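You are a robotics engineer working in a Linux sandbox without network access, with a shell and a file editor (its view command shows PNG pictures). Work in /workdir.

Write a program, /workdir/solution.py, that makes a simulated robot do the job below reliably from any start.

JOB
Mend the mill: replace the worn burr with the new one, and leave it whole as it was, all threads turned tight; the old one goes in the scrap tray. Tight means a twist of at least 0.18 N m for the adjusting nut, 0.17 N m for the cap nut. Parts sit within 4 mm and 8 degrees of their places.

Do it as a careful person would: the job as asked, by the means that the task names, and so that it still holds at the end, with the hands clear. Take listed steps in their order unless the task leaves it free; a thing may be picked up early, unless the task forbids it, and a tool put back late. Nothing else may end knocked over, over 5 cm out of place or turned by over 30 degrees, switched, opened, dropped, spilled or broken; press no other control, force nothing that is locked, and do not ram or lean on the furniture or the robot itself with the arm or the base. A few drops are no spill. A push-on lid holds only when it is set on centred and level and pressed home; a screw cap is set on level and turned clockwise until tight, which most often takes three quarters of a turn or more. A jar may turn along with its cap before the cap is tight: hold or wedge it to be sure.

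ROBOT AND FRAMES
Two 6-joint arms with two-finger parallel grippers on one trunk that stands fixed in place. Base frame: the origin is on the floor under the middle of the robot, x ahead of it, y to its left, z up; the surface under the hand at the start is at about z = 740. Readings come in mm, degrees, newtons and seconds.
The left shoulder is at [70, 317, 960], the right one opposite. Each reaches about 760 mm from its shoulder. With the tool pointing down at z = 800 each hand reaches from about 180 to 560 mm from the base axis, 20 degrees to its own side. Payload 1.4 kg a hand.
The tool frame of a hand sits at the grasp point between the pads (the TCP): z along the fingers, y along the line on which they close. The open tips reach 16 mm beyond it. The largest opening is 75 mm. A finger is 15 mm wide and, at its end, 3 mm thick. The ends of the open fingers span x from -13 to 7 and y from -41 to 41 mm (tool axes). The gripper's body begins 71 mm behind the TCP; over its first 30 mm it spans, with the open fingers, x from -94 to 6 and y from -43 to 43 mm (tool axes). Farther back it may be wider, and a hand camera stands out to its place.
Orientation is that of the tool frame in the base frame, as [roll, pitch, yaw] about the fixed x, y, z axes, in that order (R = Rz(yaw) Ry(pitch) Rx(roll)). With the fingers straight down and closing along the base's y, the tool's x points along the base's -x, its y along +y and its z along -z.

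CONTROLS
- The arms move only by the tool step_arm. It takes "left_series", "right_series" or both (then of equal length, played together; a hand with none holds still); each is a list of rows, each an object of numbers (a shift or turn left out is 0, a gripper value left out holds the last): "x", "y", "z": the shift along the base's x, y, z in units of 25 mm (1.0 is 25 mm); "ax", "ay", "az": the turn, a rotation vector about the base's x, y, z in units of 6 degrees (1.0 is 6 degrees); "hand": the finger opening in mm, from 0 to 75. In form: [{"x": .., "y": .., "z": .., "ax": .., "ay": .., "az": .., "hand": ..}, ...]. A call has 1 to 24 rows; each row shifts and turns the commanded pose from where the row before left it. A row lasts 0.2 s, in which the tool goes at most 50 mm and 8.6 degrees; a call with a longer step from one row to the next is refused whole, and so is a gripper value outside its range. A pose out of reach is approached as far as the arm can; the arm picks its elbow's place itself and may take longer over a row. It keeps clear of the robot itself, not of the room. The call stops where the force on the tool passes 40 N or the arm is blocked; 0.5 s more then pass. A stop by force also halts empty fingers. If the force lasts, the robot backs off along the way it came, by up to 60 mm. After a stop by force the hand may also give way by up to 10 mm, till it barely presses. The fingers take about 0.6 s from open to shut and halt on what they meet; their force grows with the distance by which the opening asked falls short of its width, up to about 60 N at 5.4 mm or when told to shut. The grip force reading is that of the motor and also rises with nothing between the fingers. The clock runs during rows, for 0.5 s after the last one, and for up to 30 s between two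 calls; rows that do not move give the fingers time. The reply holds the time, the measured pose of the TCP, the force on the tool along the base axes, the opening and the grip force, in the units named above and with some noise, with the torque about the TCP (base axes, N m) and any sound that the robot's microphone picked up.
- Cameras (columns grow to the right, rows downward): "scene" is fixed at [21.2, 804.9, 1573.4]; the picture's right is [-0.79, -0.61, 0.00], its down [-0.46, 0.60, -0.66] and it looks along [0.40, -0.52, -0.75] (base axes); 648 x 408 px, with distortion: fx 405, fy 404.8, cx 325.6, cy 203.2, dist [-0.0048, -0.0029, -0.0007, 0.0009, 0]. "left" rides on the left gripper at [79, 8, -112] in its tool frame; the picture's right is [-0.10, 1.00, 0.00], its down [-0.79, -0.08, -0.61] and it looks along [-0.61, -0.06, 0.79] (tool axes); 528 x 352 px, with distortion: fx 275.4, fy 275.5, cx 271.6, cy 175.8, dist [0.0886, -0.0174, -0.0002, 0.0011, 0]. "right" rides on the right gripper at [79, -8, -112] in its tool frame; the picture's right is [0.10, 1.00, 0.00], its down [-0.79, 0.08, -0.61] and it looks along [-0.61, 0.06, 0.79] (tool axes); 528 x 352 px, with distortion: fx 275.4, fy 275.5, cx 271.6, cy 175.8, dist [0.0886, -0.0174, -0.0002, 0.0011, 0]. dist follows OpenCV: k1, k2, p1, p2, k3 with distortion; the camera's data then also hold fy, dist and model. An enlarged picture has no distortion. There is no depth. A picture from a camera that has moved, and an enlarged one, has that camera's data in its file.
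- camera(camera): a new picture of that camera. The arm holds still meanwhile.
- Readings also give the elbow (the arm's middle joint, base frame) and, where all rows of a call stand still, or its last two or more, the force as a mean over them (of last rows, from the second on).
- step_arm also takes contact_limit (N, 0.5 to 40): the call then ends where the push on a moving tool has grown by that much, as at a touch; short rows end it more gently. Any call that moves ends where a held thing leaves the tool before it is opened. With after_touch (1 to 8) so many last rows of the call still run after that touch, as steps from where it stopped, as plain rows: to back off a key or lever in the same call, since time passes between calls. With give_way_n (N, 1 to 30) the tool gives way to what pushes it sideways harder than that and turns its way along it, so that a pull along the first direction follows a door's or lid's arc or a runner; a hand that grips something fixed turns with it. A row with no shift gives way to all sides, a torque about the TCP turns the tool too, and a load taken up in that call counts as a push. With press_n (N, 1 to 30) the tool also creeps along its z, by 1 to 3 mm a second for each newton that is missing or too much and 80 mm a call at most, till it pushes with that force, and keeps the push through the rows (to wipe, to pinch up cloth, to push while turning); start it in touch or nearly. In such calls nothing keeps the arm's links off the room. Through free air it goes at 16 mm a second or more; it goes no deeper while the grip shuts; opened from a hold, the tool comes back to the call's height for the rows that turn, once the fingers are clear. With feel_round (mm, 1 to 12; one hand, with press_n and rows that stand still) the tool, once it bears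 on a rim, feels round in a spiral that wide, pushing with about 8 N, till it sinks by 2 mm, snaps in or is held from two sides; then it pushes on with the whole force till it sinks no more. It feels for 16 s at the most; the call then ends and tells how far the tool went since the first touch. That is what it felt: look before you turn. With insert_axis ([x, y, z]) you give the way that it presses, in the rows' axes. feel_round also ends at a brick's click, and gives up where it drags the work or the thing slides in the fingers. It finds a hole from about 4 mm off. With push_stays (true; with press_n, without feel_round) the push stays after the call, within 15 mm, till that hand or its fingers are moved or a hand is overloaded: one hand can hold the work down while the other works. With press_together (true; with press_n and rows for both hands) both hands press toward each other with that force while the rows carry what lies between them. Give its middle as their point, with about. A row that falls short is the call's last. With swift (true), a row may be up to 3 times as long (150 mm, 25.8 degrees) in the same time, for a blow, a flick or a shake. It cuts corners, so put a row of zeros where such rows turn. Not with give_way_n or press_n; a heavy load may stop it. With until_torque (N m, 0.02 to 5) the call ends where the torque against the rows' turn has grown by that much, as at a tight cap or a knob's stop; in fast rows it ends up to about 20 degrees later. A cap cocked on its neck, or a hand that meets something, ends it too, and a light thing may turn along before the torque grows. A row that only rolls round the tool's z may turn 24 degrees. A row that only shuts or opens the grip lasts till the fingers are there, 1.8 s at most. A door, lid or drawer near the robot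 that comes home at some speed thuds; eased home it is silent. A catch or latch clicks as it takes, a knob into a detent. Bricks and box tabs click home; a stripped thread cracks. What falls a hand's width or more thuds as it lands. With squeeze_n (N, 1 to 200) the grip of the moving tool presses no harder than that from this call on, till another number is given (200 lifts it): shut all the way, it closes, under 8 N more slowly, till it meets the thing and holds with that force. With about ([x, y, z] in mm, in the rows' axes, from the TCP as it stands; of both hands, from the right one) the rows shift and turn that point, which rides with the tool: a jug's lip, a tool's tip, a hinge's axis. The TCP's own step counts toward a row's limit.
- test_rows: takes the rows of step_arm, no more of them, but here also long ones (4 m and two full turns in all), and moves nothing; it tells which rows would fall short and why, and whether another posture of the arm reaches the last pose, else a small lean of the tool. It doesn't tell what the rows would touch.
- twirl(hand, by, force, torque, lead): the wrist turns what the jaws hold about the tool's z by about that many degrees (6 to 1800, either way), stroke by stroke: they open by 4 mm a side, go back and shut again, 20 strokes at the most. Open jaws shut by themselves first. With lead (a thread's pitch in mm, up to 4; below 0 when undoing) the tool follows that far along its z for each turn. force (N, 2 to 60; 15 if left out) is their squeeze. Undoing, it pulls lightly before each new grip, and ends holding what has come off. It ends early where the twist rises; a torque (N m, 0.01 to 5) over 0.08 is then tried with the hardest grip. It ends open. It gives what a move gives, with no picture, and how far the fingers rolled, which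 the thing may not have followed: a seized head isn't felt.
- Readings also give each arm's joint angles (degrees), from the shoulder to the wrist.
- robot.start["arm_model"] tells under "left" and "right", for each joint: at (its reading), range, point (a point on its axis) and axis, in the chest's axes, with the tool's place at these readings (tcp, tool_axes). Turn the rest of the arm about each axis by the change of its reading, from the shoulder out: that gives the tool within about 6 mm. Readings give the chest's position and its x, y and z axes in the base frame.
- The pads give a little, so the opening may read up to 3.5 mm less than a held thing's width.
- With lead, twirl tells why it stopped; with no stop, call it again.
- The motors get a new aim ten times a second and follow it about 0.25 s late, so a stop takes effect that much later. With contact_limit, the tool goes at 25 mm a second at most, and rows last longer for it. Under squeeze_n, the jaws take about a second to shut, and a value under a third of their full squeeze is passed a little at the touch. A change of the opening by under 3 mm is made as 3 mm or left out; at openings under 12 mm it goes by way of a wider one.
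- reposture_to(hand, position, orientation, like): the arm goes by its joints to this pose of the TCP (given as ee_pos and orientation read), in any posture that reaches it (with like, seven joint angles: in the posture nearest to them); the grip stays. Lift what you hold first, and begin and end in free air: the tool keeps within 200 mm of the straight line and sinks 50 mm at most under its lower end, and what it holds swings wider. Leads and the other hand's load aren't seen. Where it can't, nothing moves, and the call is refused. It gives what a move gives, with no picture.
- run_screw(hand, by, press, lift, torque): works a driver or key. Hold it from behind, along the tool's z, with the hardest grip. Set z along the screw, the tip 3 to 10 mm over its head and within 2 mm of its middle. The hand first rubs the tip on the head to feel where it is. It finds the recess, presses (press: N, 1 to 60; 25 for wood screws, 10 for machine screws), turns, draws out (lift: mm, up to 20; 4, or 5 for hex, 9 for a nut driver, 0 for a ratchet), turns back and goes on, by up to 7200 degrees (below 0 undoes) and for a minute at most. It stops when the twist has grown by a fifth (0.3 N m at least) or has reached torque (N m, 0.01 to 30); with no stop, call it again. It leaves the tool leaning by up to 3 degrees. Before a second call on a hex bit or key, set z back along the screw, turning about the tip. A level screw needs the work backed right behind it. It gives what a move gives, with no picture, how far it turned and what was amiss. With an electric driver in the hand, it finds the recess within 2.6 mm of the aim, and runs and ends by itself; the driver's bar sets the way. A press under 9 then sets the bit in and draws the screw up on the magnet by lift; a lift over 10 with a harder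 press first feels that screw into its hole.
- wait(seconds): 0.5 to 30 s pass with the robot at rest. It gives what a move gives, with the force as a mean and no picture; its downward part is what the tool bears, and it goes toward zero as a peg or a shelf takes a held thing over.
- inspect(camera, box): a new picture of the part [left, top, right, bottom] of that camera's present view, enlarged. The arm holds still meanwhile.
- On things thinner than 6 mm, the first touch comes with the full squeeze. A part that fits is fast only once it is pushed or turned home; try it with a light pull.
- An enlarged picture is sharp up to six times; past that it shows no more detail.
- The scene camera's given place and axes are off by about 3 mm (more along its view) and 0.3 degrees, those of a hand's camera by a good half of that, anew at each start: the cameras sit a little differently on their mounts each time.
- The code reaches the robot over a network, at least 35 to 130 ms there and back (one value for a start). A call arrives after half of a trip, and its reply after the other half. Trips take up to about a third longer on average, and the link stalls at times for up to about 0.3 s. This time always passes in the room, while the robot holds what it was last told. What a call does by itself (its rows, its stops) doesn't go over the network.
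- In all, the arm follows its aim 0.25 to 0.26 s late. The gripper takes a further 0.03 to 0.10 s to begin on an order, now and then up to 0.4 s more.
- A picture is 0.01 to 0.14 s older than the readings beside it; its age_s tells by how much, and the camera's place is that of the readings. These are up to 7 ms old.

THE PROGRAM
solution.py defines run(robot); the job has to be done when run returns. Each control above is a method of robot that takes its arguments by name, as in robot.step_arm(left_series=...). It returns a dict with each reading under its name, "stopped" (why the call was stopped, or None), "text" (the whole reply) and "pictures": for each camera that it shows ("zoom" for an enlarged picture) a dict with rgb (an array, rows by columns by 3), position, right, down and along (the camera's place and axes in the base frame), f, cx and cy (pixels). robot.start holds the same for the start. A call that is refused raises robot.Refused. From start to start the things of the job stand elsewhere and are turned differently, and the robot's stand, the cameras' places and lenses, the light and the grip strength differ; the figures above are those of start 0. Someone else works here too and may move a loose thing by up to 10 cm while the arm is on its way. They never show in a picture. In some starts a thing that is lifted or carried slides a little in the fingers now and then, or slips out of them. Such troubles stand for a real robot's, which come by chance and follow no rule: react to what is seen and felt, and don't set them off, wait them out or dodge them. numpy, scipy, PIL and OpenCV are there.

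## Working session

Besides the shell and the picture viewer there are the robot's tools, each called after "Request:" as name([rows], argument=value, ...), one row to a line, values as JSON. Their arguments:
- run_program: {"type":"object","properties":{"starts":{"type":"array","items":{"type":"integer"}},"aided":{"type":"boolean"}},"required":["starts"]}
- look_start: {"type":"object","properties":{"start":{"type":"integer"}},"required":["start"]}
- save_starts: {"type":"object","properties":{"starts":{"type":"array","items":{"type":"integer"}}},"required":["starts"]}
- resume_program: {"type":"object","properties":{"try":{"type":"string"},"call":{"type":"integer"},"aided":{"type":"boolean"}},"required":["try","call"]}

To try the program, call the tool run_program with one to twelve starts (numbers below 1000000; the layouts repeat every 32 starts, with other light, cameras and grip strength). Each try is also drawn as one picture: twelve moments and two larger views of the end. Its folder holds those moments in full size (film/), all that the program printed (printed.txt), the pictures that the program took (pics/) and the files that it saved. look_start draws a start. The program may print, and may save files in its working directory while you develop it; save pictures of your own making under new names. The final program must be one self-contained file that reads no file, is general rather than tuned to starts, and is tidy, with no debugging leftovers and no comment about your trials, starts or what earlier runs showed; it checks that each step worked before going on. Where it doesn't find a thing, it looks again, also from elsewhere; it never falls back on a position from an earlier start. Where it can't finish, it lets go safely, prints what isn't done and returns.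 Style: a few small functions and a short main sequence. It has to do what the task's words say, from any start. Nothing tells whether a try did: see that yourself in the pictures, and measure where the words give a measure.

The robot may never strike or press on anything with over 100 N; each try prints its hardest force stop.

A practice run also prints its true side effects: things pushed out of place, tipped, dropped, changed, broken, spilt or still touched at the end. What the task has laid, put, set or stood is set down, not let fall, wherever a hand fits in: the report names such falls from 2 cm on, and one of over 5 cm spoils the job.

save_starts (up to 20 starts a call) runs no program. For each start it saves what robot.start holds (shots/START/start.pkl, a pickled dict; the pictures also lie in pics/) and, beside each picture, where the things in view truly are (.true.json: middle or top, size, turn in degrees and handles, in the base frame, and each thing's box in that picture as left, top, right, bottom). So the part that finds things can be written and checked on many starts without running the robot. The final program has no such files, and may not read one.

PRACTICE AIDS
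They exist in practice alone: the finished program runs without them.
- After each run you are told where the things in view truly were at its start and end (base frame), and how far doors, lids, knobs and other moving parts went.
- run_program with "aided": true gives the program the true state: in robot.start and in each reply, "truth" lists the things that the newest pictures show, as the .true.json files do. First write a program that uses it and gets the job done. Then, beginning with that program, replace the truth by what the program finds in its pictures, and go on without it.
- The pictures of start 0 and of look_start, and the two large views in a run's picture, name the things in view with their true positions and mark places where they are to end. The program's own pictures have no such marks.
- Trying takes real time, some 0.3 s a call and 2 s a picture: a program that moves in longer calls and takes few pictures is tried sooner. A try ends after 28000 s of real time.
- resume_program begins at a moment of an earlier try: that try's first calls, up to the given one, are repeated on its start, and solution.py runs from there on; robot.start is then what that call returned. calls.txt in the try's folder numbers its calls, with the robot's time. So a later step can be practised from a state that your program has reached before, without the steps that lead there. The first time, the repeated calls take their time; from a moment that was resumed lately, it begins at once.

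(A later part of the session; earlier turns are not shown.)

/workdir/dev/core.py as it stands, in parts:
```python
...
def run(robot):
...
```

View /workdir/runs/056_start254/film.png

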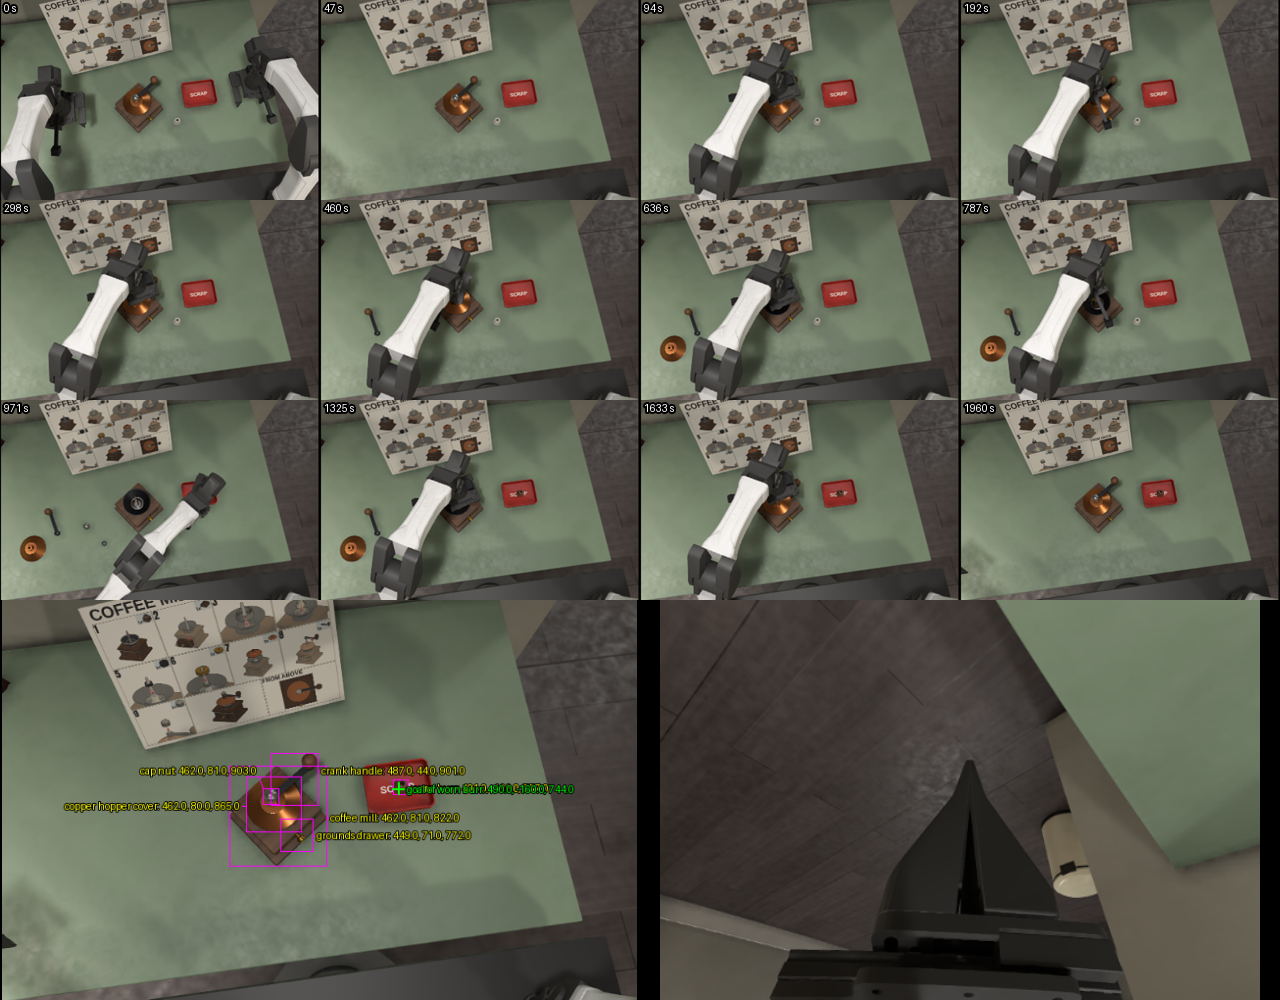

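View /workdir/runs/056_start252/film.png

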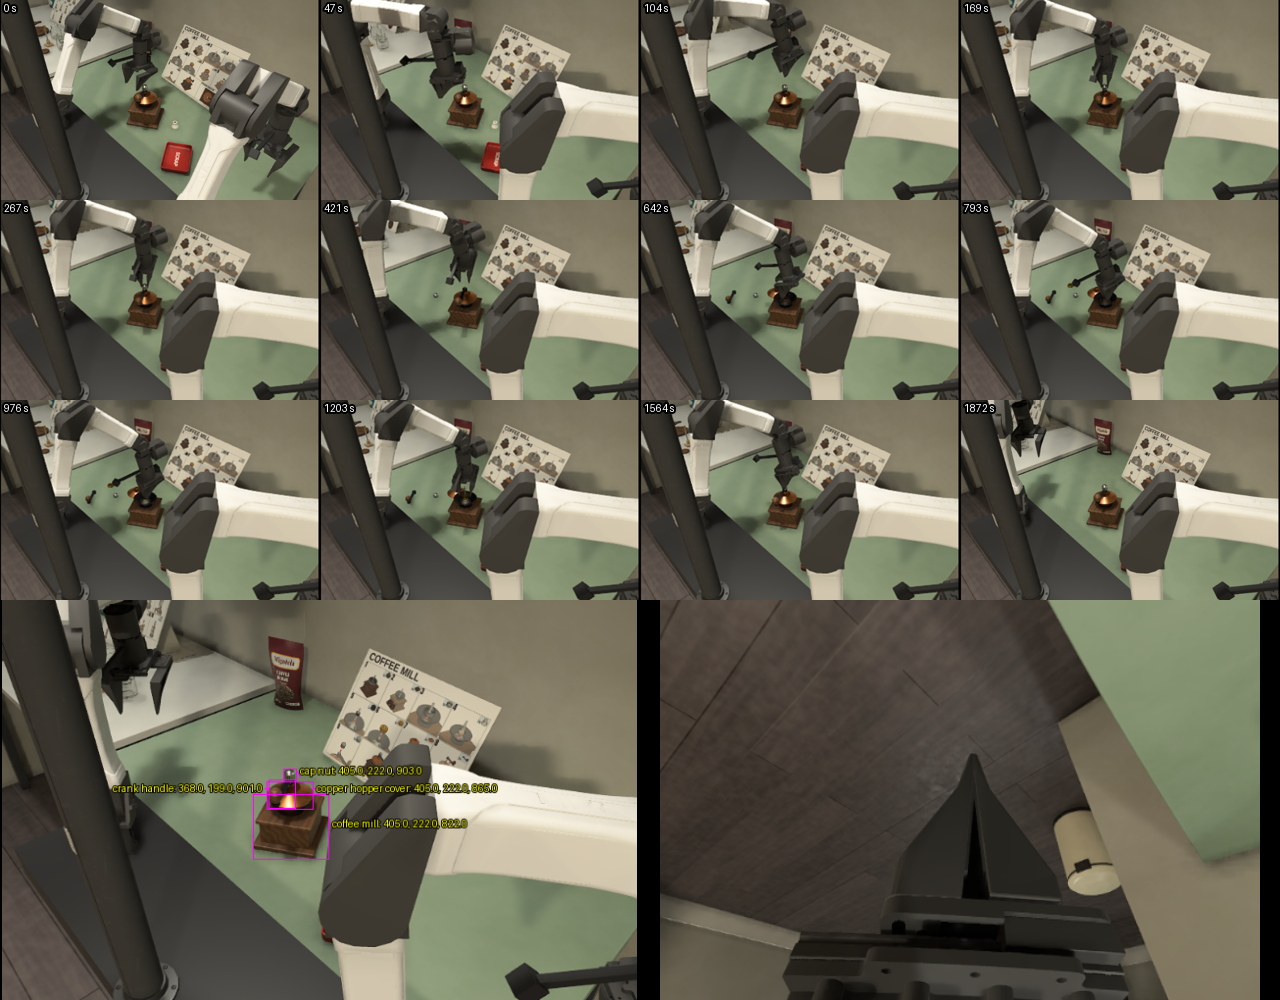

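View /tmp/m.png

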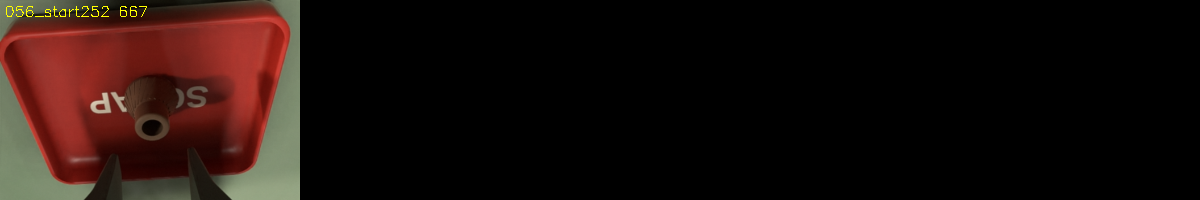

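```bash
cd /workdir; cat dev/fn.sh; for s in 251 254 255 258; do echo == $s; cat runs/056_start$s/printed.txt; grep -n -i -E "left the tool|thud|crack|stopped" runs/056_start$s/calls.txt | cut -c1-260 | head -20; done; head -c 1500 runs/056_start255/calls.txt
```

```text
S () 
{ 
    awk -v a=$2 -v b=$3 '$1>=a && $1<=b' runs/$1/steps.txt | sed 's/  */ /g; s/\[ /[/g; s/-0\. /0 /g; s/ 0\. / 0 /g' | cut -c1-135
}
L () 
{ 
    awk -v a=$2 -v b=$3 '{n=substr($1,2)+0} n>=a && n<=b' runs/$1/log.txt | grep -v -E "CHECK|millC|q0.[0-4]|close_on|=> None|=> True|draw_up|let_go" | sed 's/  */ /g; s/\[ /[/g' | cut -c1-140
}
== 251
Another go: the cover is not where it should be.
== 254
Another go: the scrap tray is not where it was.
== 255
Another go: stopped in row 2 (left hand): the held thing left the tool; the commanded pose is now the measured one.
== 258
Another go: stopped in row 5 (left hand): the held thing left the tool; the commanded pose is now the measured one.
Another go: stopped in row 4 (left hand): the held thing left the tool; the commanded pose is now the measured one.
1 1.2 s step_arm
2 3.2 s step_arm
3 3.9 s step_arm
4 5.1 s step_arm
5 7.1 s step_arm
6 7.8 s step_arm
7 8.6 s step_arm
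8 11.2 s step_arm
9 11.9 s step_arm
10 12.0 s camera
11 12.1 s inspect
12 14.2 s inspect
13 16.3 s inspect
14 18.6 s step_arm
15 19.8 s step_arm
16 20.6 s step_arm
17 20.6 s inspect
18 21.7 s step_arm
19 22.8 s step_arm
20 23.6 s step_arm
21 23.6 s inspect
22 25.4 s camera
23 25.5 s inspect
24 27.7 s inspect
25 30.2 s step_arm
26 31.8 s step_arm
27 32.5 s step_arm
28 32.6 s inspect
29 34.2 s camera
30 35.0 s step_arm
31 37.3 s step_arm
32 38.1 s step_arm
33 38.1 s inspect
34 38.5 s camera
35 39.3 s step_arm
36 40.9 s step_arm
37 41.6 s step_arm
38 41.7 s inspect
39 42.3 s camera
40 43.1 s step_arm
41 43.9 s step_arm
42 44.7 s step_arm
43 45.5 s step_arm
44 48.1 s step_arm
45 49.0 s step_arm
46 49.0 s camera
47 49.1 s inspect
48 51.8 s inspect
49 52.2 s inspect
50 55.4 s step_arm
51 57.6 s step_arm
52 58.4 s step_arm
53 58.4 s inspect
54 62.6 s step_arm
55 64.6 s step_arm
56 65.3 s step_arm
57 65.4 s inspect
58 68.2 s camera
59 69.0 s step_arm
60 70.6 s step_arm
61 71.3 s step_arm
62 71.4 s inspect
63 71.5 s camera
64 72.3 s step_arm
65 74.6 s step_arm
66 75.4 s step_arm
67 75.4 s inspect
68 75.5 s camera
69 76.3 s step_arm
70 77.8 s step_arm
71 78.6 s step_arm
72 78.7 s inspect
73 78.7 s camera
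74 79.5 s step_arm
75 80.2 s step_arm
76 81.0 s step_arm
77 81.7 s step_arm
78 83.9 s step_arm
79 84.7 s step_arm
80 84.8 s inspect
81 85.2 s inspect
82 87.7 s step_ar
```

View /workdir/runs/056_start258/film.png

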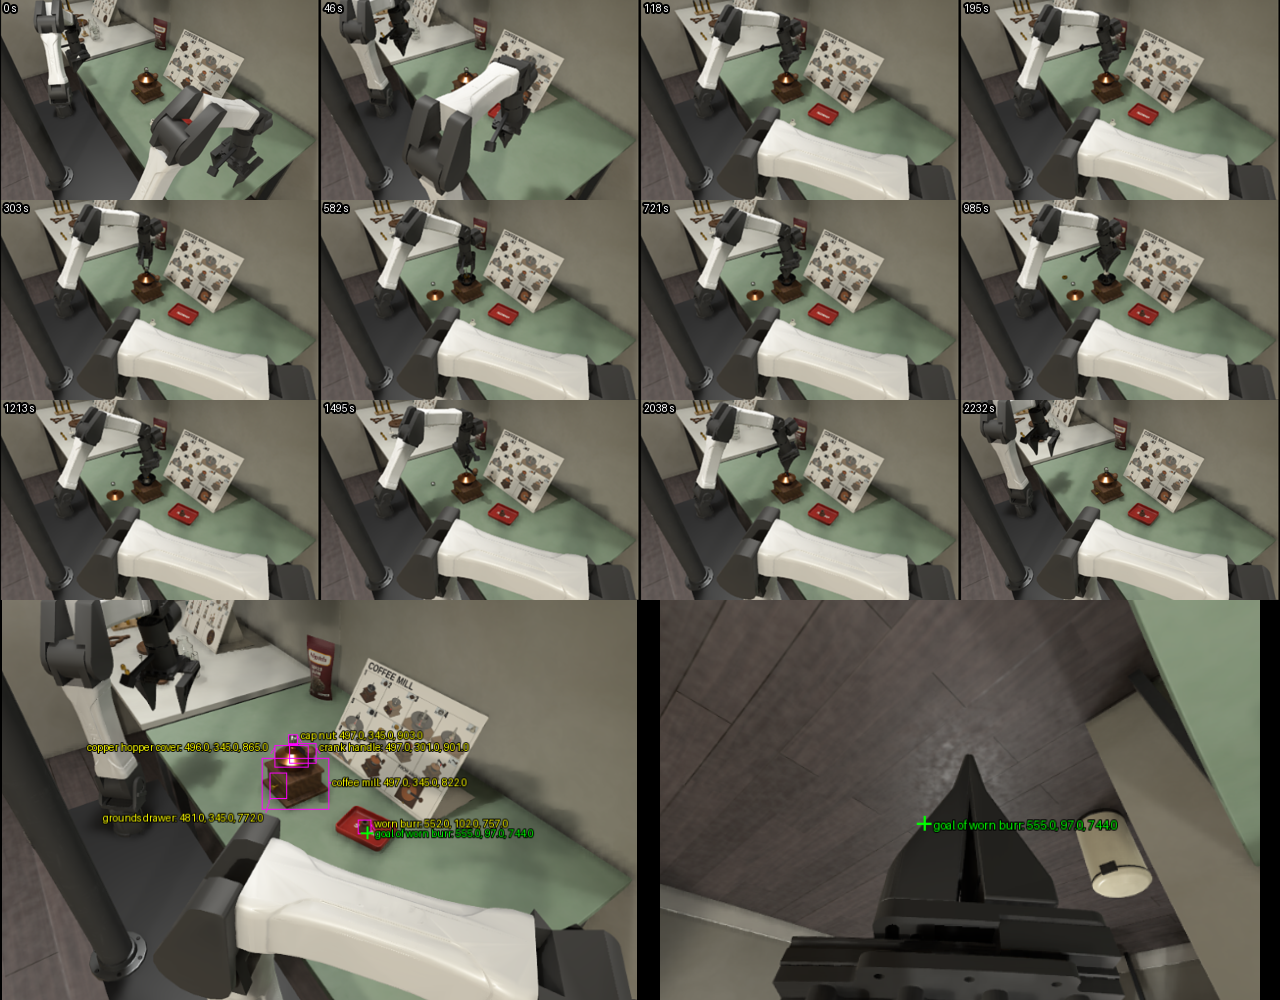

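View /workdir/runs/056_start255/film.png

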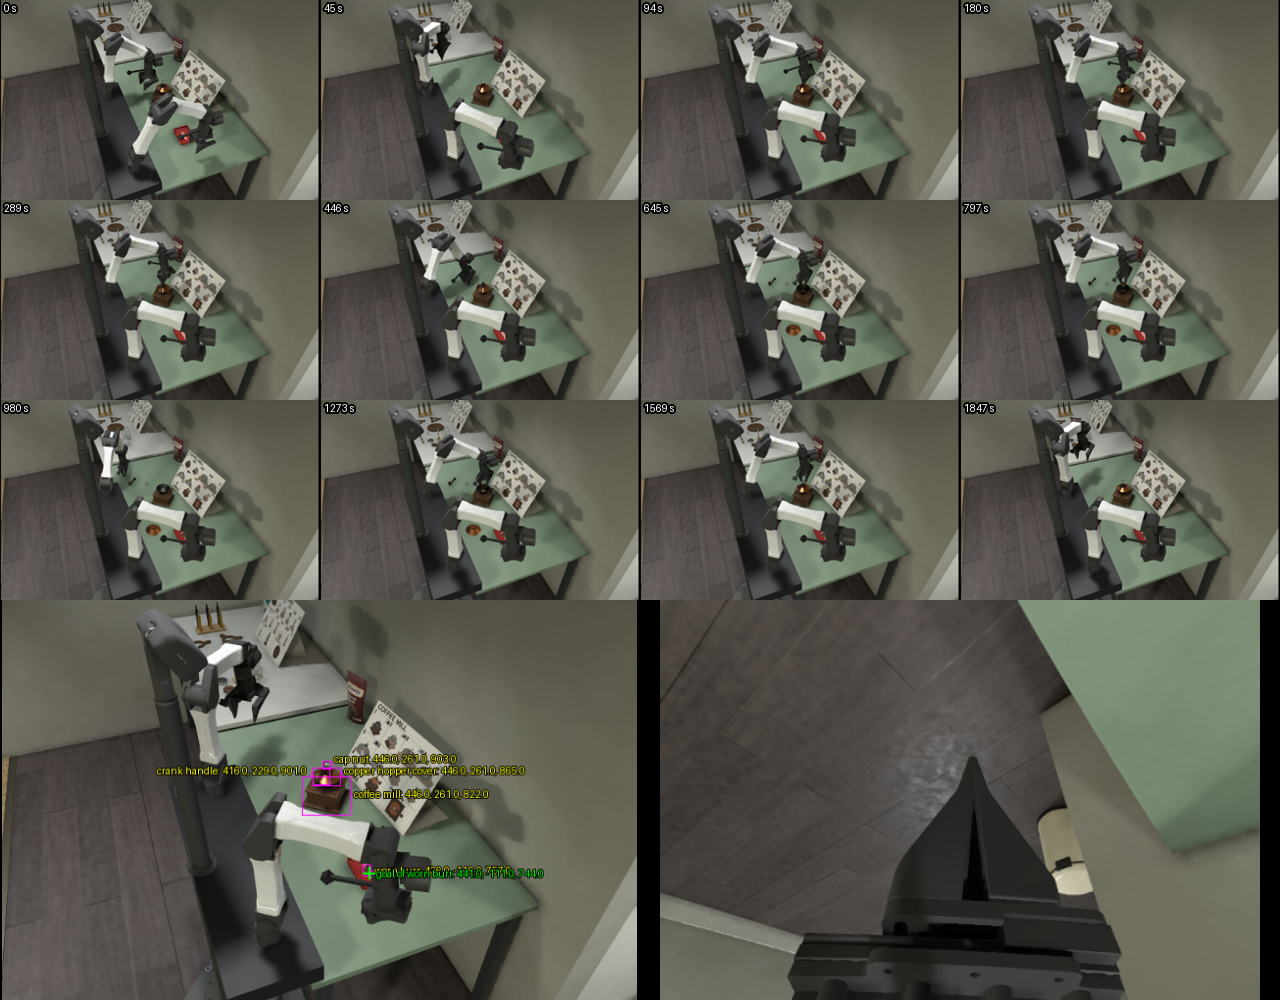

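View /workdir/runs/056_start251/film.png

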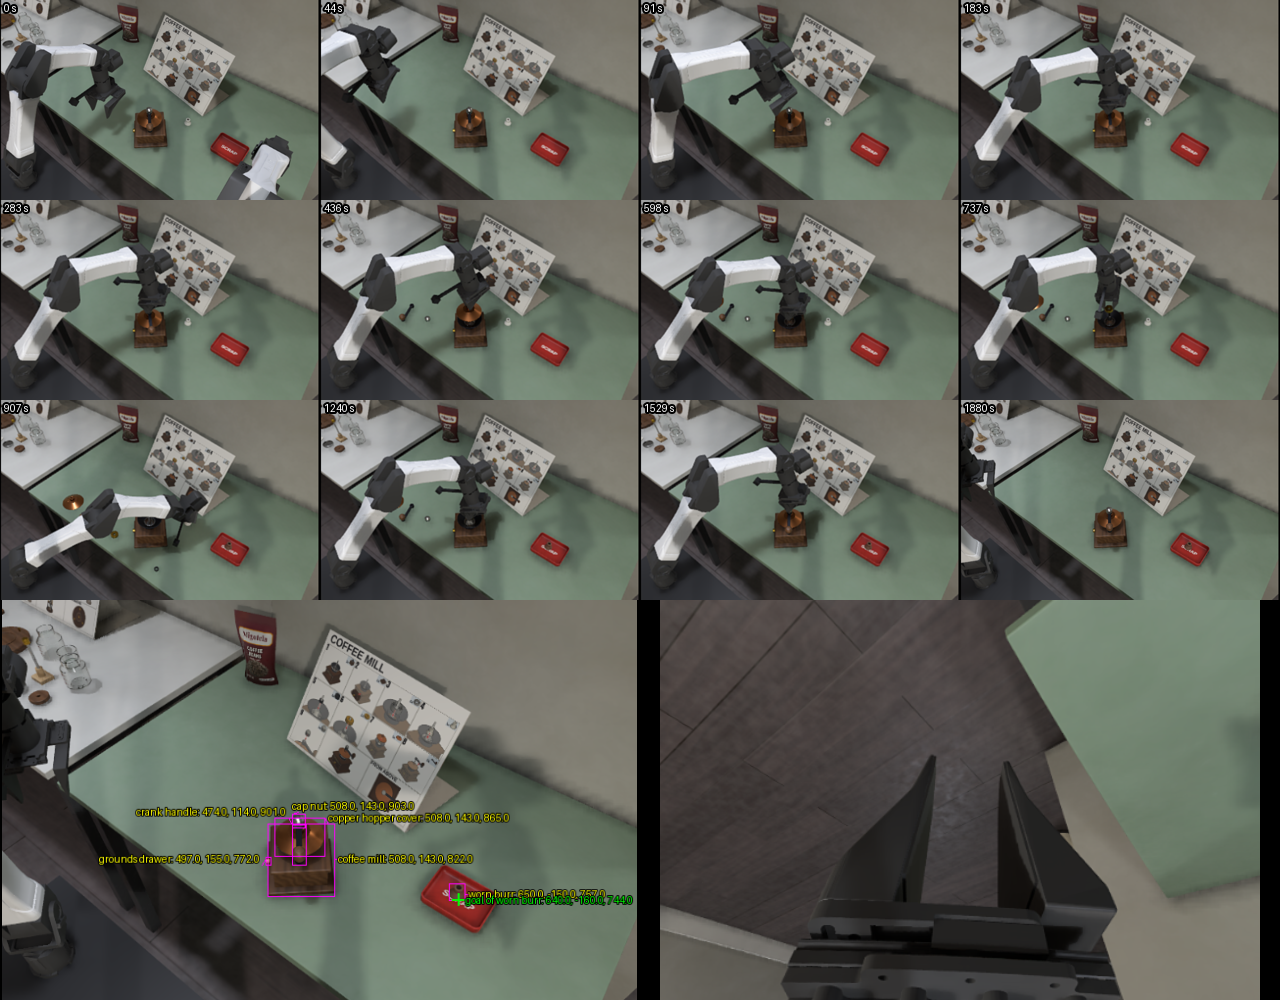

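```bash
cd /workdir; for s in 251 254 255 258; do echo == $s; grep -n wait runs/056_start$s/calls.txt; done; cat dev/mont.py; ls runs/056_start258/pics | head
```

```text
== 251
1011:1011 1377.7 s wait
1378:1378 1875.3 s wait
== 254
635:635 888.3 s wait
1420:1420 1954.5 s wait
== 255
229:229 345.5 s wait
1317:1317 1842.6 s wait
== 258
237:237 360.4 s wait
1107:1107 1542.9 s wait
1556:1556 2228.0 s wait
import sys,cv2,numpy as np
# usage: mont.py out cols width files...
out,cols,w=sys.argv[1],int(sys.argv[2]),int(sys.argv[3]);fs=sys.argv[4:]
a=[]
for f in fs:
    i=cv2.imread(f)
    if i is None: continue
    i=cv2.resize(i,(w,int(w*2/3)),interpolation=cv2.INTER_AREA if w<i.shape[1] else cv2.INTER_CUBIC)
    cv2.putText(i,f.split('/')[-1][:-4],(3,14),0,.5,(0,255,255),1);a.append(i)
while len(a)%cols:a.append(a[0]*0)
cv2.imwrite(out,np.vstack([np.hstack(a[i:i+cols]) for i in range(0,len(a),cols)]))
000_left.json
000_left.png
000_right.json
000_right.png
000_scene.json
000_scene.png
012_left.json
012_left.png
013_zoom.json
013_zoom.png
```

```bash
cd /workdir; python3 - <<'EOF'
import glob,subprocess
def near(run,c,b,a):
    fs=sorted(glob.glob(f'runs/{run}/pics/*.png'),key=lambda f:int(f.split('/')[-1].split('_')[0]))
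    n=lambda f:int(f.split('/')[-1].split('_')[0])
    return [f for f in fs if n(f)<=c][-b:]+[f for f in fs if n(f)>c][:a]
fs=near('056_start255',229,1,4)+near('056_start258',237,1,4)+near('056_start258',1107,1,4)+near('056_start251',1011,2,3)+near('056_start254',635,2,3)
subprocess.run(['python3','dev/mont.py','/tmp/m.png','5','300',*fs])
EOF
```

```text
(no output)
```

View /tmp/m.png

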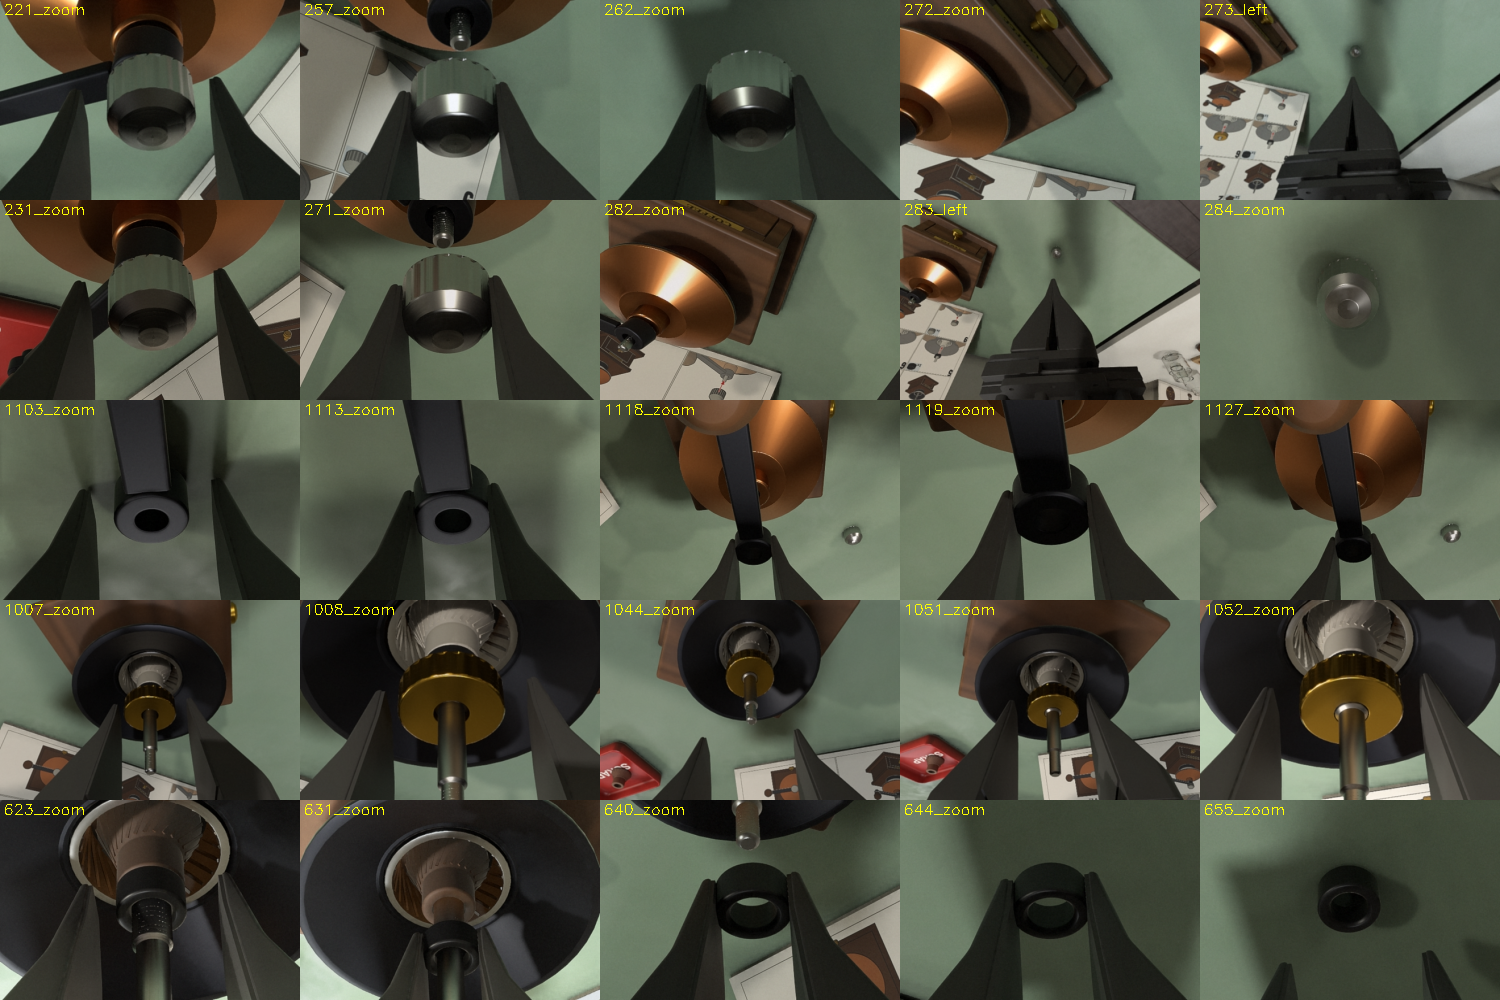

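```bash
cd /workdir; python3 - <<'EOF'
import glob,subprocess
def near(run,c,b,a):
    n=lambda f:int(f.split('/')[-1].split('_')[0])
    fs=[f for f in sorted(glob.glob(f'runs/{run}/pics/*.png'),key=n) if n(f)>0]
    calls=[l.split() for l in open(f'runs/{run}/calls.txt')]
    pc=[int(l[0]) for l in calls if l[3] in('camera','inspect')]
    print(run,len(fs),len(pc))
    k=sum(p<=c for p in pc)
    return fs[k-b:k+a]
fs=near('056_start255',229,1,4)+near('056_start258',237,1,4)+near('056_start258',1107,1,4)+near('056_start251',1011,2,3)+near('056_start254',635,2,3)
subprocess.run(['python3','dev/mont.py','/tmp/m.png','5','300',*fs])
EOF
```

```text
056_start255 188 188
056_start258 228 228
056_start258 228 228
056_start251 193 193
056_start254 183 183
```

View /tmp/m.png

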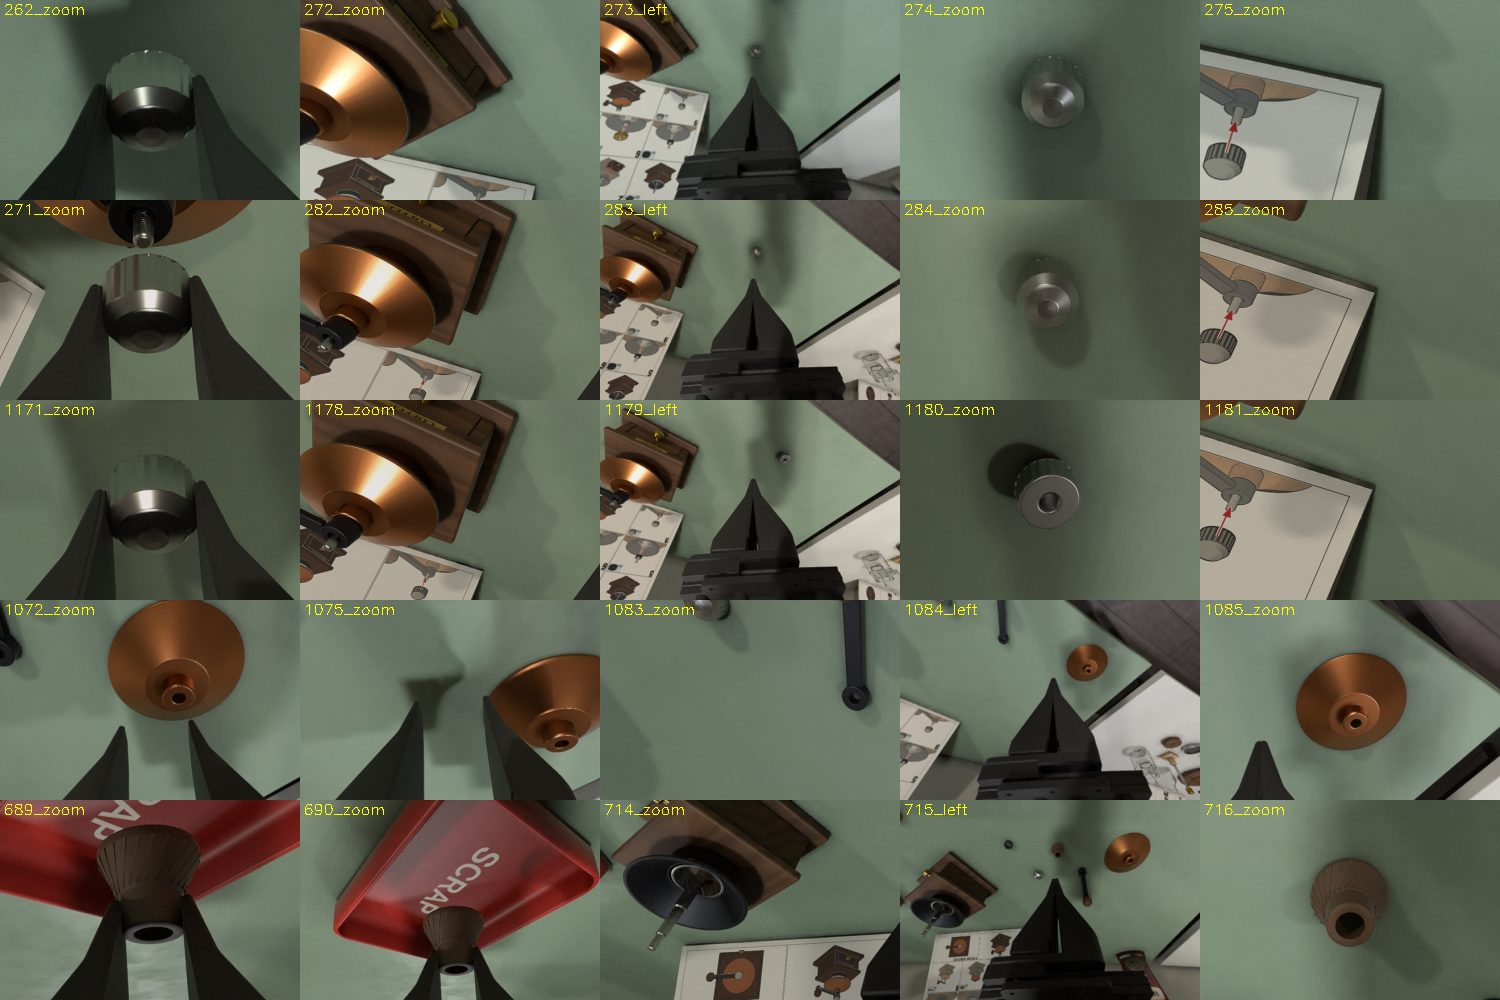

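```bash
cd /workdir; cp solution.py dev/sol_056.py; cp dev/core.py dev/core_056.py
```

```text
(no output)
```

Request:
run_program(starts=[260,261,262,263,264,265,266,267,268,269,270,271])

```text
start 260: the program ran to its end; ended at 2031 s after 1536 calls; force stops 0; side effects: none; picture: runs/057_start260/film.png
truly, at the start (base frame, mm): coffee mill middle [496.0, 192.0, 822.0], turned -80.0 degrees; grounds drawer middle [481.0, 189.0, 772.0], turned -80.0 degrees; burr middle [515.0, 19.0, 753.0], turned -91.0 degrees; copper hopper cover middle [496.0, 192.0, 865.0], turned -80.0 degrees; crank handle middle [504.0, 149.0, 901.0], turned -80.0 degrees; cap nut middle [496.0, 192.0, 903.0], turned -80.0 degrees; scrap top [491.0, -97.0, 744.0], turned -30.0 degrees; scrap tray middle [491.0, -97.0, 751.0], turned -30.0 degrees
truly, at the end (base frame, mm): coffee mill middle [496.0, 192.0, 822.0], turned -80.0 degrees; grounds drawer middle [481.0, 189.0, 772.0], turned -80.0 degrees; grinding ring middle [496.0, 192.0, 824.0], turned -80.0 degrees; burr middle [497.0, 192.0, 831.0], turned -74.0 degrees; spacer sleeve middle [496.0, 192.0, 848.0], turned -87.0 degrees; copper hopper cover middle [497.0, 193.0, 865.0], turned -104.0 degrees; crank handle middle [504.0, 148.0, 901.0], turned -81.0 degrees; adjusting nut middle [496.0, 192.0, 858.0], turned 32.0 degrees; cap nut middle [496.0, 192.0, 903.0], turned -83.0 degrees; worn burr middle [495.0, -97.0, 757.0], turned -111.0 degrees; scrap top [492.0, -97.0, 744.0], turned -30.0 degrees
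Another go: stopped in row 4 (left hand): the held thing left the tool; the commanded pose is now the measured one.
Another go: stopped in row 7 (right hand): the held thing left the tool; the commanded pose is now the measured one.
Another go: the cover is not where it should be.

start 261: the program ran to its end; ended at 1858 s after 1340 calls; force stops 0; side effects: none; picture: runs/057_start261/film.png
truly, at the start (base frame, mm): coffee mill middle [515.0, 297.0, 822.0], turned -160.0 degrees; grounds drawer middle [509.0, 312.0, 772.0], turned -160.0 degrees; burr middle [571.0, 128.0, 753.0], turned -144.0 degrees; copper hopper cover middle [515.0, 297.0, 865.0], turned -160.0 degrees; crank handle middle [473.0, 282.0, 901.0], turned -160.0 degrees; cap nut middle [515.0, 297.0, 903.0], turned -160.0 degrees; scrap top [452.0, -3.0, 744.0], turned -132.0 degrees; scrap tray middle [452.0, -3.0, 751.0], turned -132.0 degrees
truly, at the end (base frame, mm): coffee mill middle [514.0, 297.0, 822.0], turned -160.0 degrees; grounds drawer middle [509.0, 312.0, 772.0], turned -160.0 degrees; copper hopper cover middle [514.0, 297.0, 865.0], turned -161.0 degrees; crank handle middle [472.0, 283.0, 901.0], turned -161.0 degrees; cap nut middle [514.0, 297.0, 903.0], turned 141.0 degrees; worn burr middle [454.0, 0.0, 757.0], turned 162.0 degrees; scrap top [452.0, -3.0, 744.0], turned -132.0 degrees

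start 262: the program ran to its end; ended at 1859 s after 1357 calls; force stops 0; side effects: none; picture: runs/057_start262/film.png
truly, at the start (base frame, mm): coffee mill middle [413.0, 55.0, 822.0], turned -107.0 degrees; grounds drawer middle [397.0, 60.0, 772.0], turned -107.0 degrees; burr middle [539.0, 143.0, 753.0], turned 55.0 degrees; copper hopper cover middle [413.0, 55.0, 865.0], turned -107.0 degrees; crank handle middle [400.0, 13.0, 901.0], turned -107.0 degrees; cap nut middle [413.0, 55.0, 903.0], turned -107.0 degrees; scrap top [528.0, -135.0, 744.0], turned -81.0 degrees; scrap tray middle [528.0, -135.0, 751.0], turned -81.0 degrees
truly, at the end (base frame, mm): coffee mill middle [413.0, 55.0, 822.0], turned -107.0 degrees; grounds drawer middle [397.0, 60.0, 772.0], turned -107.0 degrees; copper hopper cover middle [412.0, 55.0, 865.0], turned -109.0 degrees; crank handle middle [399.0, 13.0, 901.0], turned -108.0 degrees; cap nut middle [413.0, 55.0, 903.0], turned 92.0 degrees; worn burr middle [532.0, -137.0, 757.0], turned -152.0 degrees; scrap top [528.0, -135.0, 744.0], turned -81.0 degrees

start 263: the program ran to its end; ended at 2022 s after 1414 calls; force stops 0; side effects: none; picture: runs/057_start263/film.png
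truly, at the start (base frame, mm): coffee mill middle [369.0, 86.0, 822.0], turned -86.0 degrees; grounds drawer middle [353.0, 85.0, 772.0], turned -86.0 degrees; burr middle [519.0, 156.0, 753.0], turned 35.0 degrees; copper hopper cover middle [369.0, 86.0, 865.0], turned -86.0 degrees; crank handle middle [373.0, 41.0, 901.0], turned -86.0 degrees; cap nut middle [369.0, 86.0, 903.0], turned -86.0 degrees; scrap top [489.0, -146.0, 744.0], turned -90.0 degrees; scrap tray middle [489.0, -146.0, 751.0], turned -90.0 degrees; leaflet middle [723.0, 64.0, 873.0], turned -104.0 degrees
truly, at the end (base frame, mm): coffee mill middle [369.0, 86.0, 822.0], turned -86.0 degrees; grounds drawer middle [353.0, 85.0, 772.0], turned -86.0 degrees; copper hopper cover middle [369.0, 86.0, 865.0], turned -84.0 degrees; crank handle middle [371.0, 41.0, 901.0], turned -88.0 degrees; cap nut middle [369.0, 86.0, 903.0], turned 12.0 degrees; worn burr middle [490.0, -144.0, 757.0], turned -118.0 degrees; scrap top [490.0, -146.0, 744.0], turned -90.0 degrees
Another go: the worn burr is not where it should be.

start 264: the program ran to its end; ended at 2025 s after 1407 calls; force stops 0; side effects: none; picture: runs/057_start264/film.png
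truly, at the start (base frame, mm): coffee mill middle [418.0, 47.0, 822.0], turned -84.0 degrees; grounds drawer middle [402.0, 46.0, 772.0], turned -84.0 degrees; burr middle [455.0, -77.0, 753.0], turned -49.0 degrees; copper hopper cover middle [418.0, 48.0, 865.0], turned -84.0 degrees; crank handle middle [423.0, 3.0, 901.0], turned -84.0 degrees; cap nut middle [418.0, 47.0, 903.0], turned -84.0 degrees; scrap top [490.0, -210.0, 744.0], turned -90.0 degrees; scrap tray middle [490.0, -210.0, 751.0], turned -90.0 degrees; leaflet middle [716.0, 95.0, 873.0], turned -100.0 degrees
truly, at the end (base frame, mm): coffee mill middle [418.0, 48.0, 822.0], turned -84.0 degrees; grounds drawer middle [402.0, 46.0, 772.0], turned -84.0 degrees; copper hopper cover middle [417.0, 48.0, 865.0], turned -83.0 degrees; crank handle middle [422.0, 4.0, 901.0], turned -85.0 degrees; cap nut middle [418.0, 48.0, 903.0], turned 110.0 degrees; worn burr middle [498.0, -211.0, 757.0], turned -147.0 degrees; scrap top [490.0, -210.0, 744.0], turned -90.0 degrees

start 265: the program ran to its end; ended at 1874 s after 1385 calls; force stops 0; side effects: none; picture: runs/057_start265/film.png
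truly, at the start (base frame, mm): coffee mill middle [340.0, -66.0, 822.0], turned -114.0 degrees; grounds drawer middle [325.0, -59.0, 772.0], turned -114.0 degrees; burr middle [454.0, -131.0, 753.0], turned 11.0 degrees; copper hopper cover middle [340.0, -66.0, 865.0], turned -114.0 degrees; crank handle middle [321.0, -106.0, 901.0], turned -114.0 degrees; cap nut middle [340.0, -66.0, 903.0], turned -114.0 degrees; scrap top [233.0, -389.0, 744.0], turned -135.0 degrees; scrap tray middle [233.0, -389.0, 751.0], turned -135.0 degrees; leaflet middle [667.0, -253.0, 873.0], turned -127.0 degrees
truly, at the end (base frame, mm): coffee mill middle [339.0, -66.0, 822.0], turned -114.0 degrees; grounds drawer middle [325.0, -59.0, 772.0], turned -114.0 degrees; copper hopper cover middle [340.0, -65.0, 865.0], turned -120.0 degrees; crank handle middle [320.0, -105.0, 901.0], turned -117.0 degrees; cap nut middle [339.0, -66.0, 903.0], turned 177.0 degrees; worn burr middle [243.0, -390.0, 757.0], turned 164.0 degrees; scrap top [234.0, -389.0, 744.0], turned -135.0 degrees; scrap tray middle [234.0, -389.0, 751.0], turned -135.0 degrees
Another go: the worn burr is not where it should be.
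Another go: the new burr is not where it should be.

start 266: the program ran to its end; ended at 1820 s after 1313 calls; force stops 0; side effects: none; picture: runs/057_start266/film.png
truly, at the start (base frame, mm): coffee mill middle [363.0, 167.0, 822.0], turned -71.0 degrees; grounds drawer middle [348.0, 162.0, 772.0], turned -71.0 degrees; burr middle [486.0, 218.0, 753.0], turned 178.0 degrees; copper hopper cover middle [363.0, 167.0, 865.0], turned -71.0 degrees; crank handle middle [378.0, 125.0, 901.0], turned -71.0 degrees; cap nut middle [363.0, 167.0, 903.0], turned -71.0 degrees; scrap top [361.0, 1.0, 744.0], turned 2.0 degrees; leaflet middle [684.0, 150.0, 873.0], turned -92.0 degrees; scrap tray middle [361.0, 1.0, 751.0], turned 2.0 degrees
truly, at the end (base frame, mm): coffee mill middle [363.0, 167.0, 822.0], turned -71.0 degrees; grounds drawer middle [348.0, 162.0, 772.0], turned -71.0 degrees; grinding ring middle [363.0, 168.0, 824.0], turned -71.0 degrees; burr middle [363.0, 168.0, 831.0], turned -133.0 degrees; copper hopper cover middle [364.0, 167.0, 865.0], turned -72.0 degrees; crank handle middle [378.0, 125.0, 901.0], turned -71.0 degrees; adjusting nut middle [363.0, 167.0, 858.0], turned -64.0 degrees; cap nut middle [363.0, 167.0, 903.0], turned 30.0 degrees; worn burr middle [359.0, 8.0, 757.0], turned -91.0 degrees; scrap top [361.0, 1.0, 744.0], turned 2.0 degrees
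Another go: the new burr is not where it should be.

start 267: the program ran to its end; ended at 1747 s after 1248 calls; force stops 0; side effects: none; picture: runs/057_start267/film.png
truly, at the start (base frame, mm): coffee mill middle [410.0, 240.0, 822.0], turned -81.0 degrees; grounds drawer middle [395.0, 237.0, 772.0], turned -81.0 degrees; burr middle [259.0, -79.0, 753.0], turned -16.0 degrees; copper hopper cover middle [410.0, 240.0, 865.0], turned -81.0 degrees; crank handle middle [418.0, 196.0, 901.0], turned -81.0 degrees; cap nut middle [410.0, 240.0, 903.0], turned -81.0 degrees; scrap top [447.0, -19.0, 744.0], turned -20.0 degrees; scrap tray middle [447.0, -19.0, 751.0], turned -20.0 degrees; leaflet middle [657.0, 169.0, 873.0], turned -88.0 degrees
truly, at the end (base frame, mm): coffee mill middle [410.0, 240.0, 822.0], turned -80.0 degrees; grounds drawer middle [395.0, 237.0, 772.0], turned -80.0 degrees; copper hopper cover middle [410.0, 240.0, 865.0], turned -83.0 degrees; crank handle middle [416.0, 195.0, 901.0], turned -83.0 degrees; cap nut middle [410.0, 240.0, 903.0], turned -77.0 degrees; worn burr middle [446.0, -19.0, 757.0], turned -111.0 degrees; scrap top [448.0, -20.0, 744.0], turned -20.0 degrees

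start 268: the program ran to its end; ended at 2307 s after 1746 calls; force stops 0; side effects: none; picture: runs/057_start268/film.png
truly, at the start (base frame, mm): coffee mill middle [487.0, 140.0, 822.0], turned -169.0 degrees; grounds drawer middle [484.0, 156.0, 772.0], turned -169.0 degrees; burr middle [620.0, 86.0, 753.0], turned -86.0 degrees; copper hopper cover middle [487.0, 140.0, 865.0], turned -169.0 degrees; crank handle middle [443.0, 132.0, 901.0], turned -169.0 degrees; cap nut middle [487.0, 140.0, 903.0], turned -169.0 degrees; scrap tray middle [590.0, -110.0, 751.0], turned -90.0 degrees; leaflet middle [838.0, 229.0, 873.0], turned -77.0 degrees
truly, at the end (base frame, mm): coffee mill middle [487.0, 141.0, 822.0], turned -169.0 degrees; grounds drawer middle [484.0, 156.0, 772.0], turned -169.0 degrees; copper hopper cover middle [487.0, 141.0, 865.0], turned -166.0 degrees; crank handle middle [443.0, 134.0, 901.0], turned -172.0 degrees; cap nut middle [487.0, 141.0, 903.0], turned -104.0 degrees; worn burr middle [570.0, -114.0, 757.0], turned 136.0 degrees; scrap top [590.0, -110.0, 744.0], turned -90.0 degrees
Another go: stopped in row 4 (left hand): the held thing left the tool; the commanded pose is now the measured one.

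start 269: the program ran to its end; ended at 1881 s after 1381 calls; force stops 0; side effects: none; picture: runs/057_start269/film.png
truly, at the start (base frame, mm): coffee mill middle [490.0, 133.0, 822.0], turned -91.0 degrees; grounds drawer middle [474.0, 134.0, 772.0], turned -91.0 degrees; burr middle [324.0, -46.0, 753.0], turned -56.0 degrees; copper hopper cover middle [490.0, 133.0, 865.0], turned -91.0 degrees; crank handle middle [489.0, 89.0, 901.0], turned -91.0 degrees; cap nut middle [490.0, 133.0, 903.0], turned -91.0 degrees; scrap top [490.0, -260.0, 744.0], turned -90.0 degrees; scrap tray middle [490.0, -260.0, 751.0], turned -90.0 degrees; leaflet middle [695.0, -87.0, 873.0], turned -89.0 degrees
truly, at the end (base frame, mm): coffee mill middle [490.0, 133.0, 822.0], turned -92.0 degrees; grounds drawer middle [474.0, 134.0, 772.0], turned -92.0 degrees; copper hopper cover middle [490.0, 134.0, 865.0], turned -92.0 degrees; crank handle middle [488.0, 89.0, 901.0], turned -92.0 degrees; cap nut middle [490.0, 133.0, 903.0], turned 105.0 degrees; worn burr middle [479.0, -230.0, 757.0], turned -177.0 degrees; scrap top [490.0, -260.0, 744.0], turned -90.0 degrees; scrap tray middle [490.0, -260.0, 751.0], turned -90.0 degrees

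start 270: the program ran to its end; ended at 4107 s after 3551 calls; force stops 0; side effects: none; picture: runs/057_start270/film.png
truly, at the start (base frame, mm): coffee mill middle [427.0, 182.0, 822.0], turned -64.0 degrees; grounds drawer middle [412.0, 175.0, 772.0], turned -64.0 degrees; burr middle [417.0, 31.0, 753.0], turned -149.0 degrees; copper hopper cover middle [427.0, 182.0, 865.0], turned -64.0 degrees; crank handle middle [446.0, 142.0, 901.0], turned -64.0 degrees; cap nut middle [427.0, 182.0, 903.0], turned -64.0 degrees; scrap top [524.0, -142.0, 744.0], turned 93.0 degrees; scrap tray middle [524.0, -142.0, 751.0], turned 93.0 degrees; leaflet middle [731.0, -34.0, 873.0], turned -83.0 degrees
truly, at the end (base frame, mm): coffee mill middle [427.0, 182.0, 822.0], turned -64.0 degrees; grounds drawer middle [413.0, 175.0, 772.0], turned -64.0 degrees; grinding ring middle [427.0, 182.0, 824.0], turned -64.0 degrees; burr middle [417.0, 31.0, 753.0], turned -149.0 degrees; spacer sleeve middle [427.0, 183.0, 848.0], turned -80.0 degrees; copper hopper cover middle [354.0, 615.0, 755.0], turned 3.0 degrees; crank handle middle [411.0, 530.0, 760.0], turned 33.0 degrees; adjusting nut middle [430.0, 169.0, 846.0], turned 7.0 degrees; cap nut middle [421.0, 396.0, 750.0], turned 47.0 degrees; worn burr middle [426.0, 183.0, 831.0], turned -54.0 degrees; scrap top [524.0, -142.0, 744.0], turned 93.0 degrees
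Another go: stopped in row 1 (left hand): the held thing left the tool; the commanded pose is now the measured one.
Another go: the adjusting nut is not where it should be.
Another go: the adjusting nut is not where it should be.
Another go: the adjusting nut is not where it should be.
Another go: the adjusting nut is not where it should be.
Another go: the adjusting nut is not where it should be.
Another go: the adjusting nut is not where it should be.
Another go: the adjusting nut is not where it should be.
Another go: the adjusting nut is not where it should be.
Stopped: the adjusting nut resists all goes. Not done: remove the adjusting nut, remove the spacer, scrap the worn burr, fit the new burr, fit the spacer, fit the adjusting nut, tighten the adjusting nut, fit the cover, fit the crank, point the crank, fit the cap nut, lock the cap nut

start 271: the program ran to its end; ended at 1802 s after 1286 calls; force stops 0; side effects: none; picture: runs/057_start271/film.png
truly, at the start (base frame, mm): coffee mill middle [349.0, 124.0, 822.0], turned -91.0 degrees; grounds drawer middle [333.0, 125.0, 772.0], turned -91.0 degrees; burr middle [525.0, -97.0, 753.0], turned 147.0 degrees; copper hopper cover middle [349.0, 124.0, 865.0], turned -91.0 degrees; crank handle middle [348.0, 80.0, 901.0], turned -91.0 degrees; cap nut middle [349.0, 124.0, 903.0], turned -91.0 degrees; scrap top [272.0, -134.0, 744.0], turned 83.0 degrees; scrap tray middle [272.0, -134.0, 751.0], turned 83.0 degrees; leaflet middle [703.0, 73.0, 873.0], turned -88.0 degrees
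truly, at the end (base frame, mm): coffee mill middle [349.0, 124.0, 822.0], turned -91.0 degrees; grounds drawer middle [333.0, 125.0, 772.0], turned -91.0 degrees; copper hopper cover middle [349.0, 125.0, 865.0], turned -92.0 degrees; crank handle middle [349.0, 80.0, 901.0], turned -92.0 degrees; cap nut middle [349.0, 124.0, 903.0], turned -3.0 degrees; worn burr middle [259.0, -116.0, 757.0], turned -125.0 degrees; scrap top [272.0, -134.0, 744.0], turned 83.0 degrees; scrap tray middle [272.0, -134.0, 751.0], turned 83.0 degrees
```

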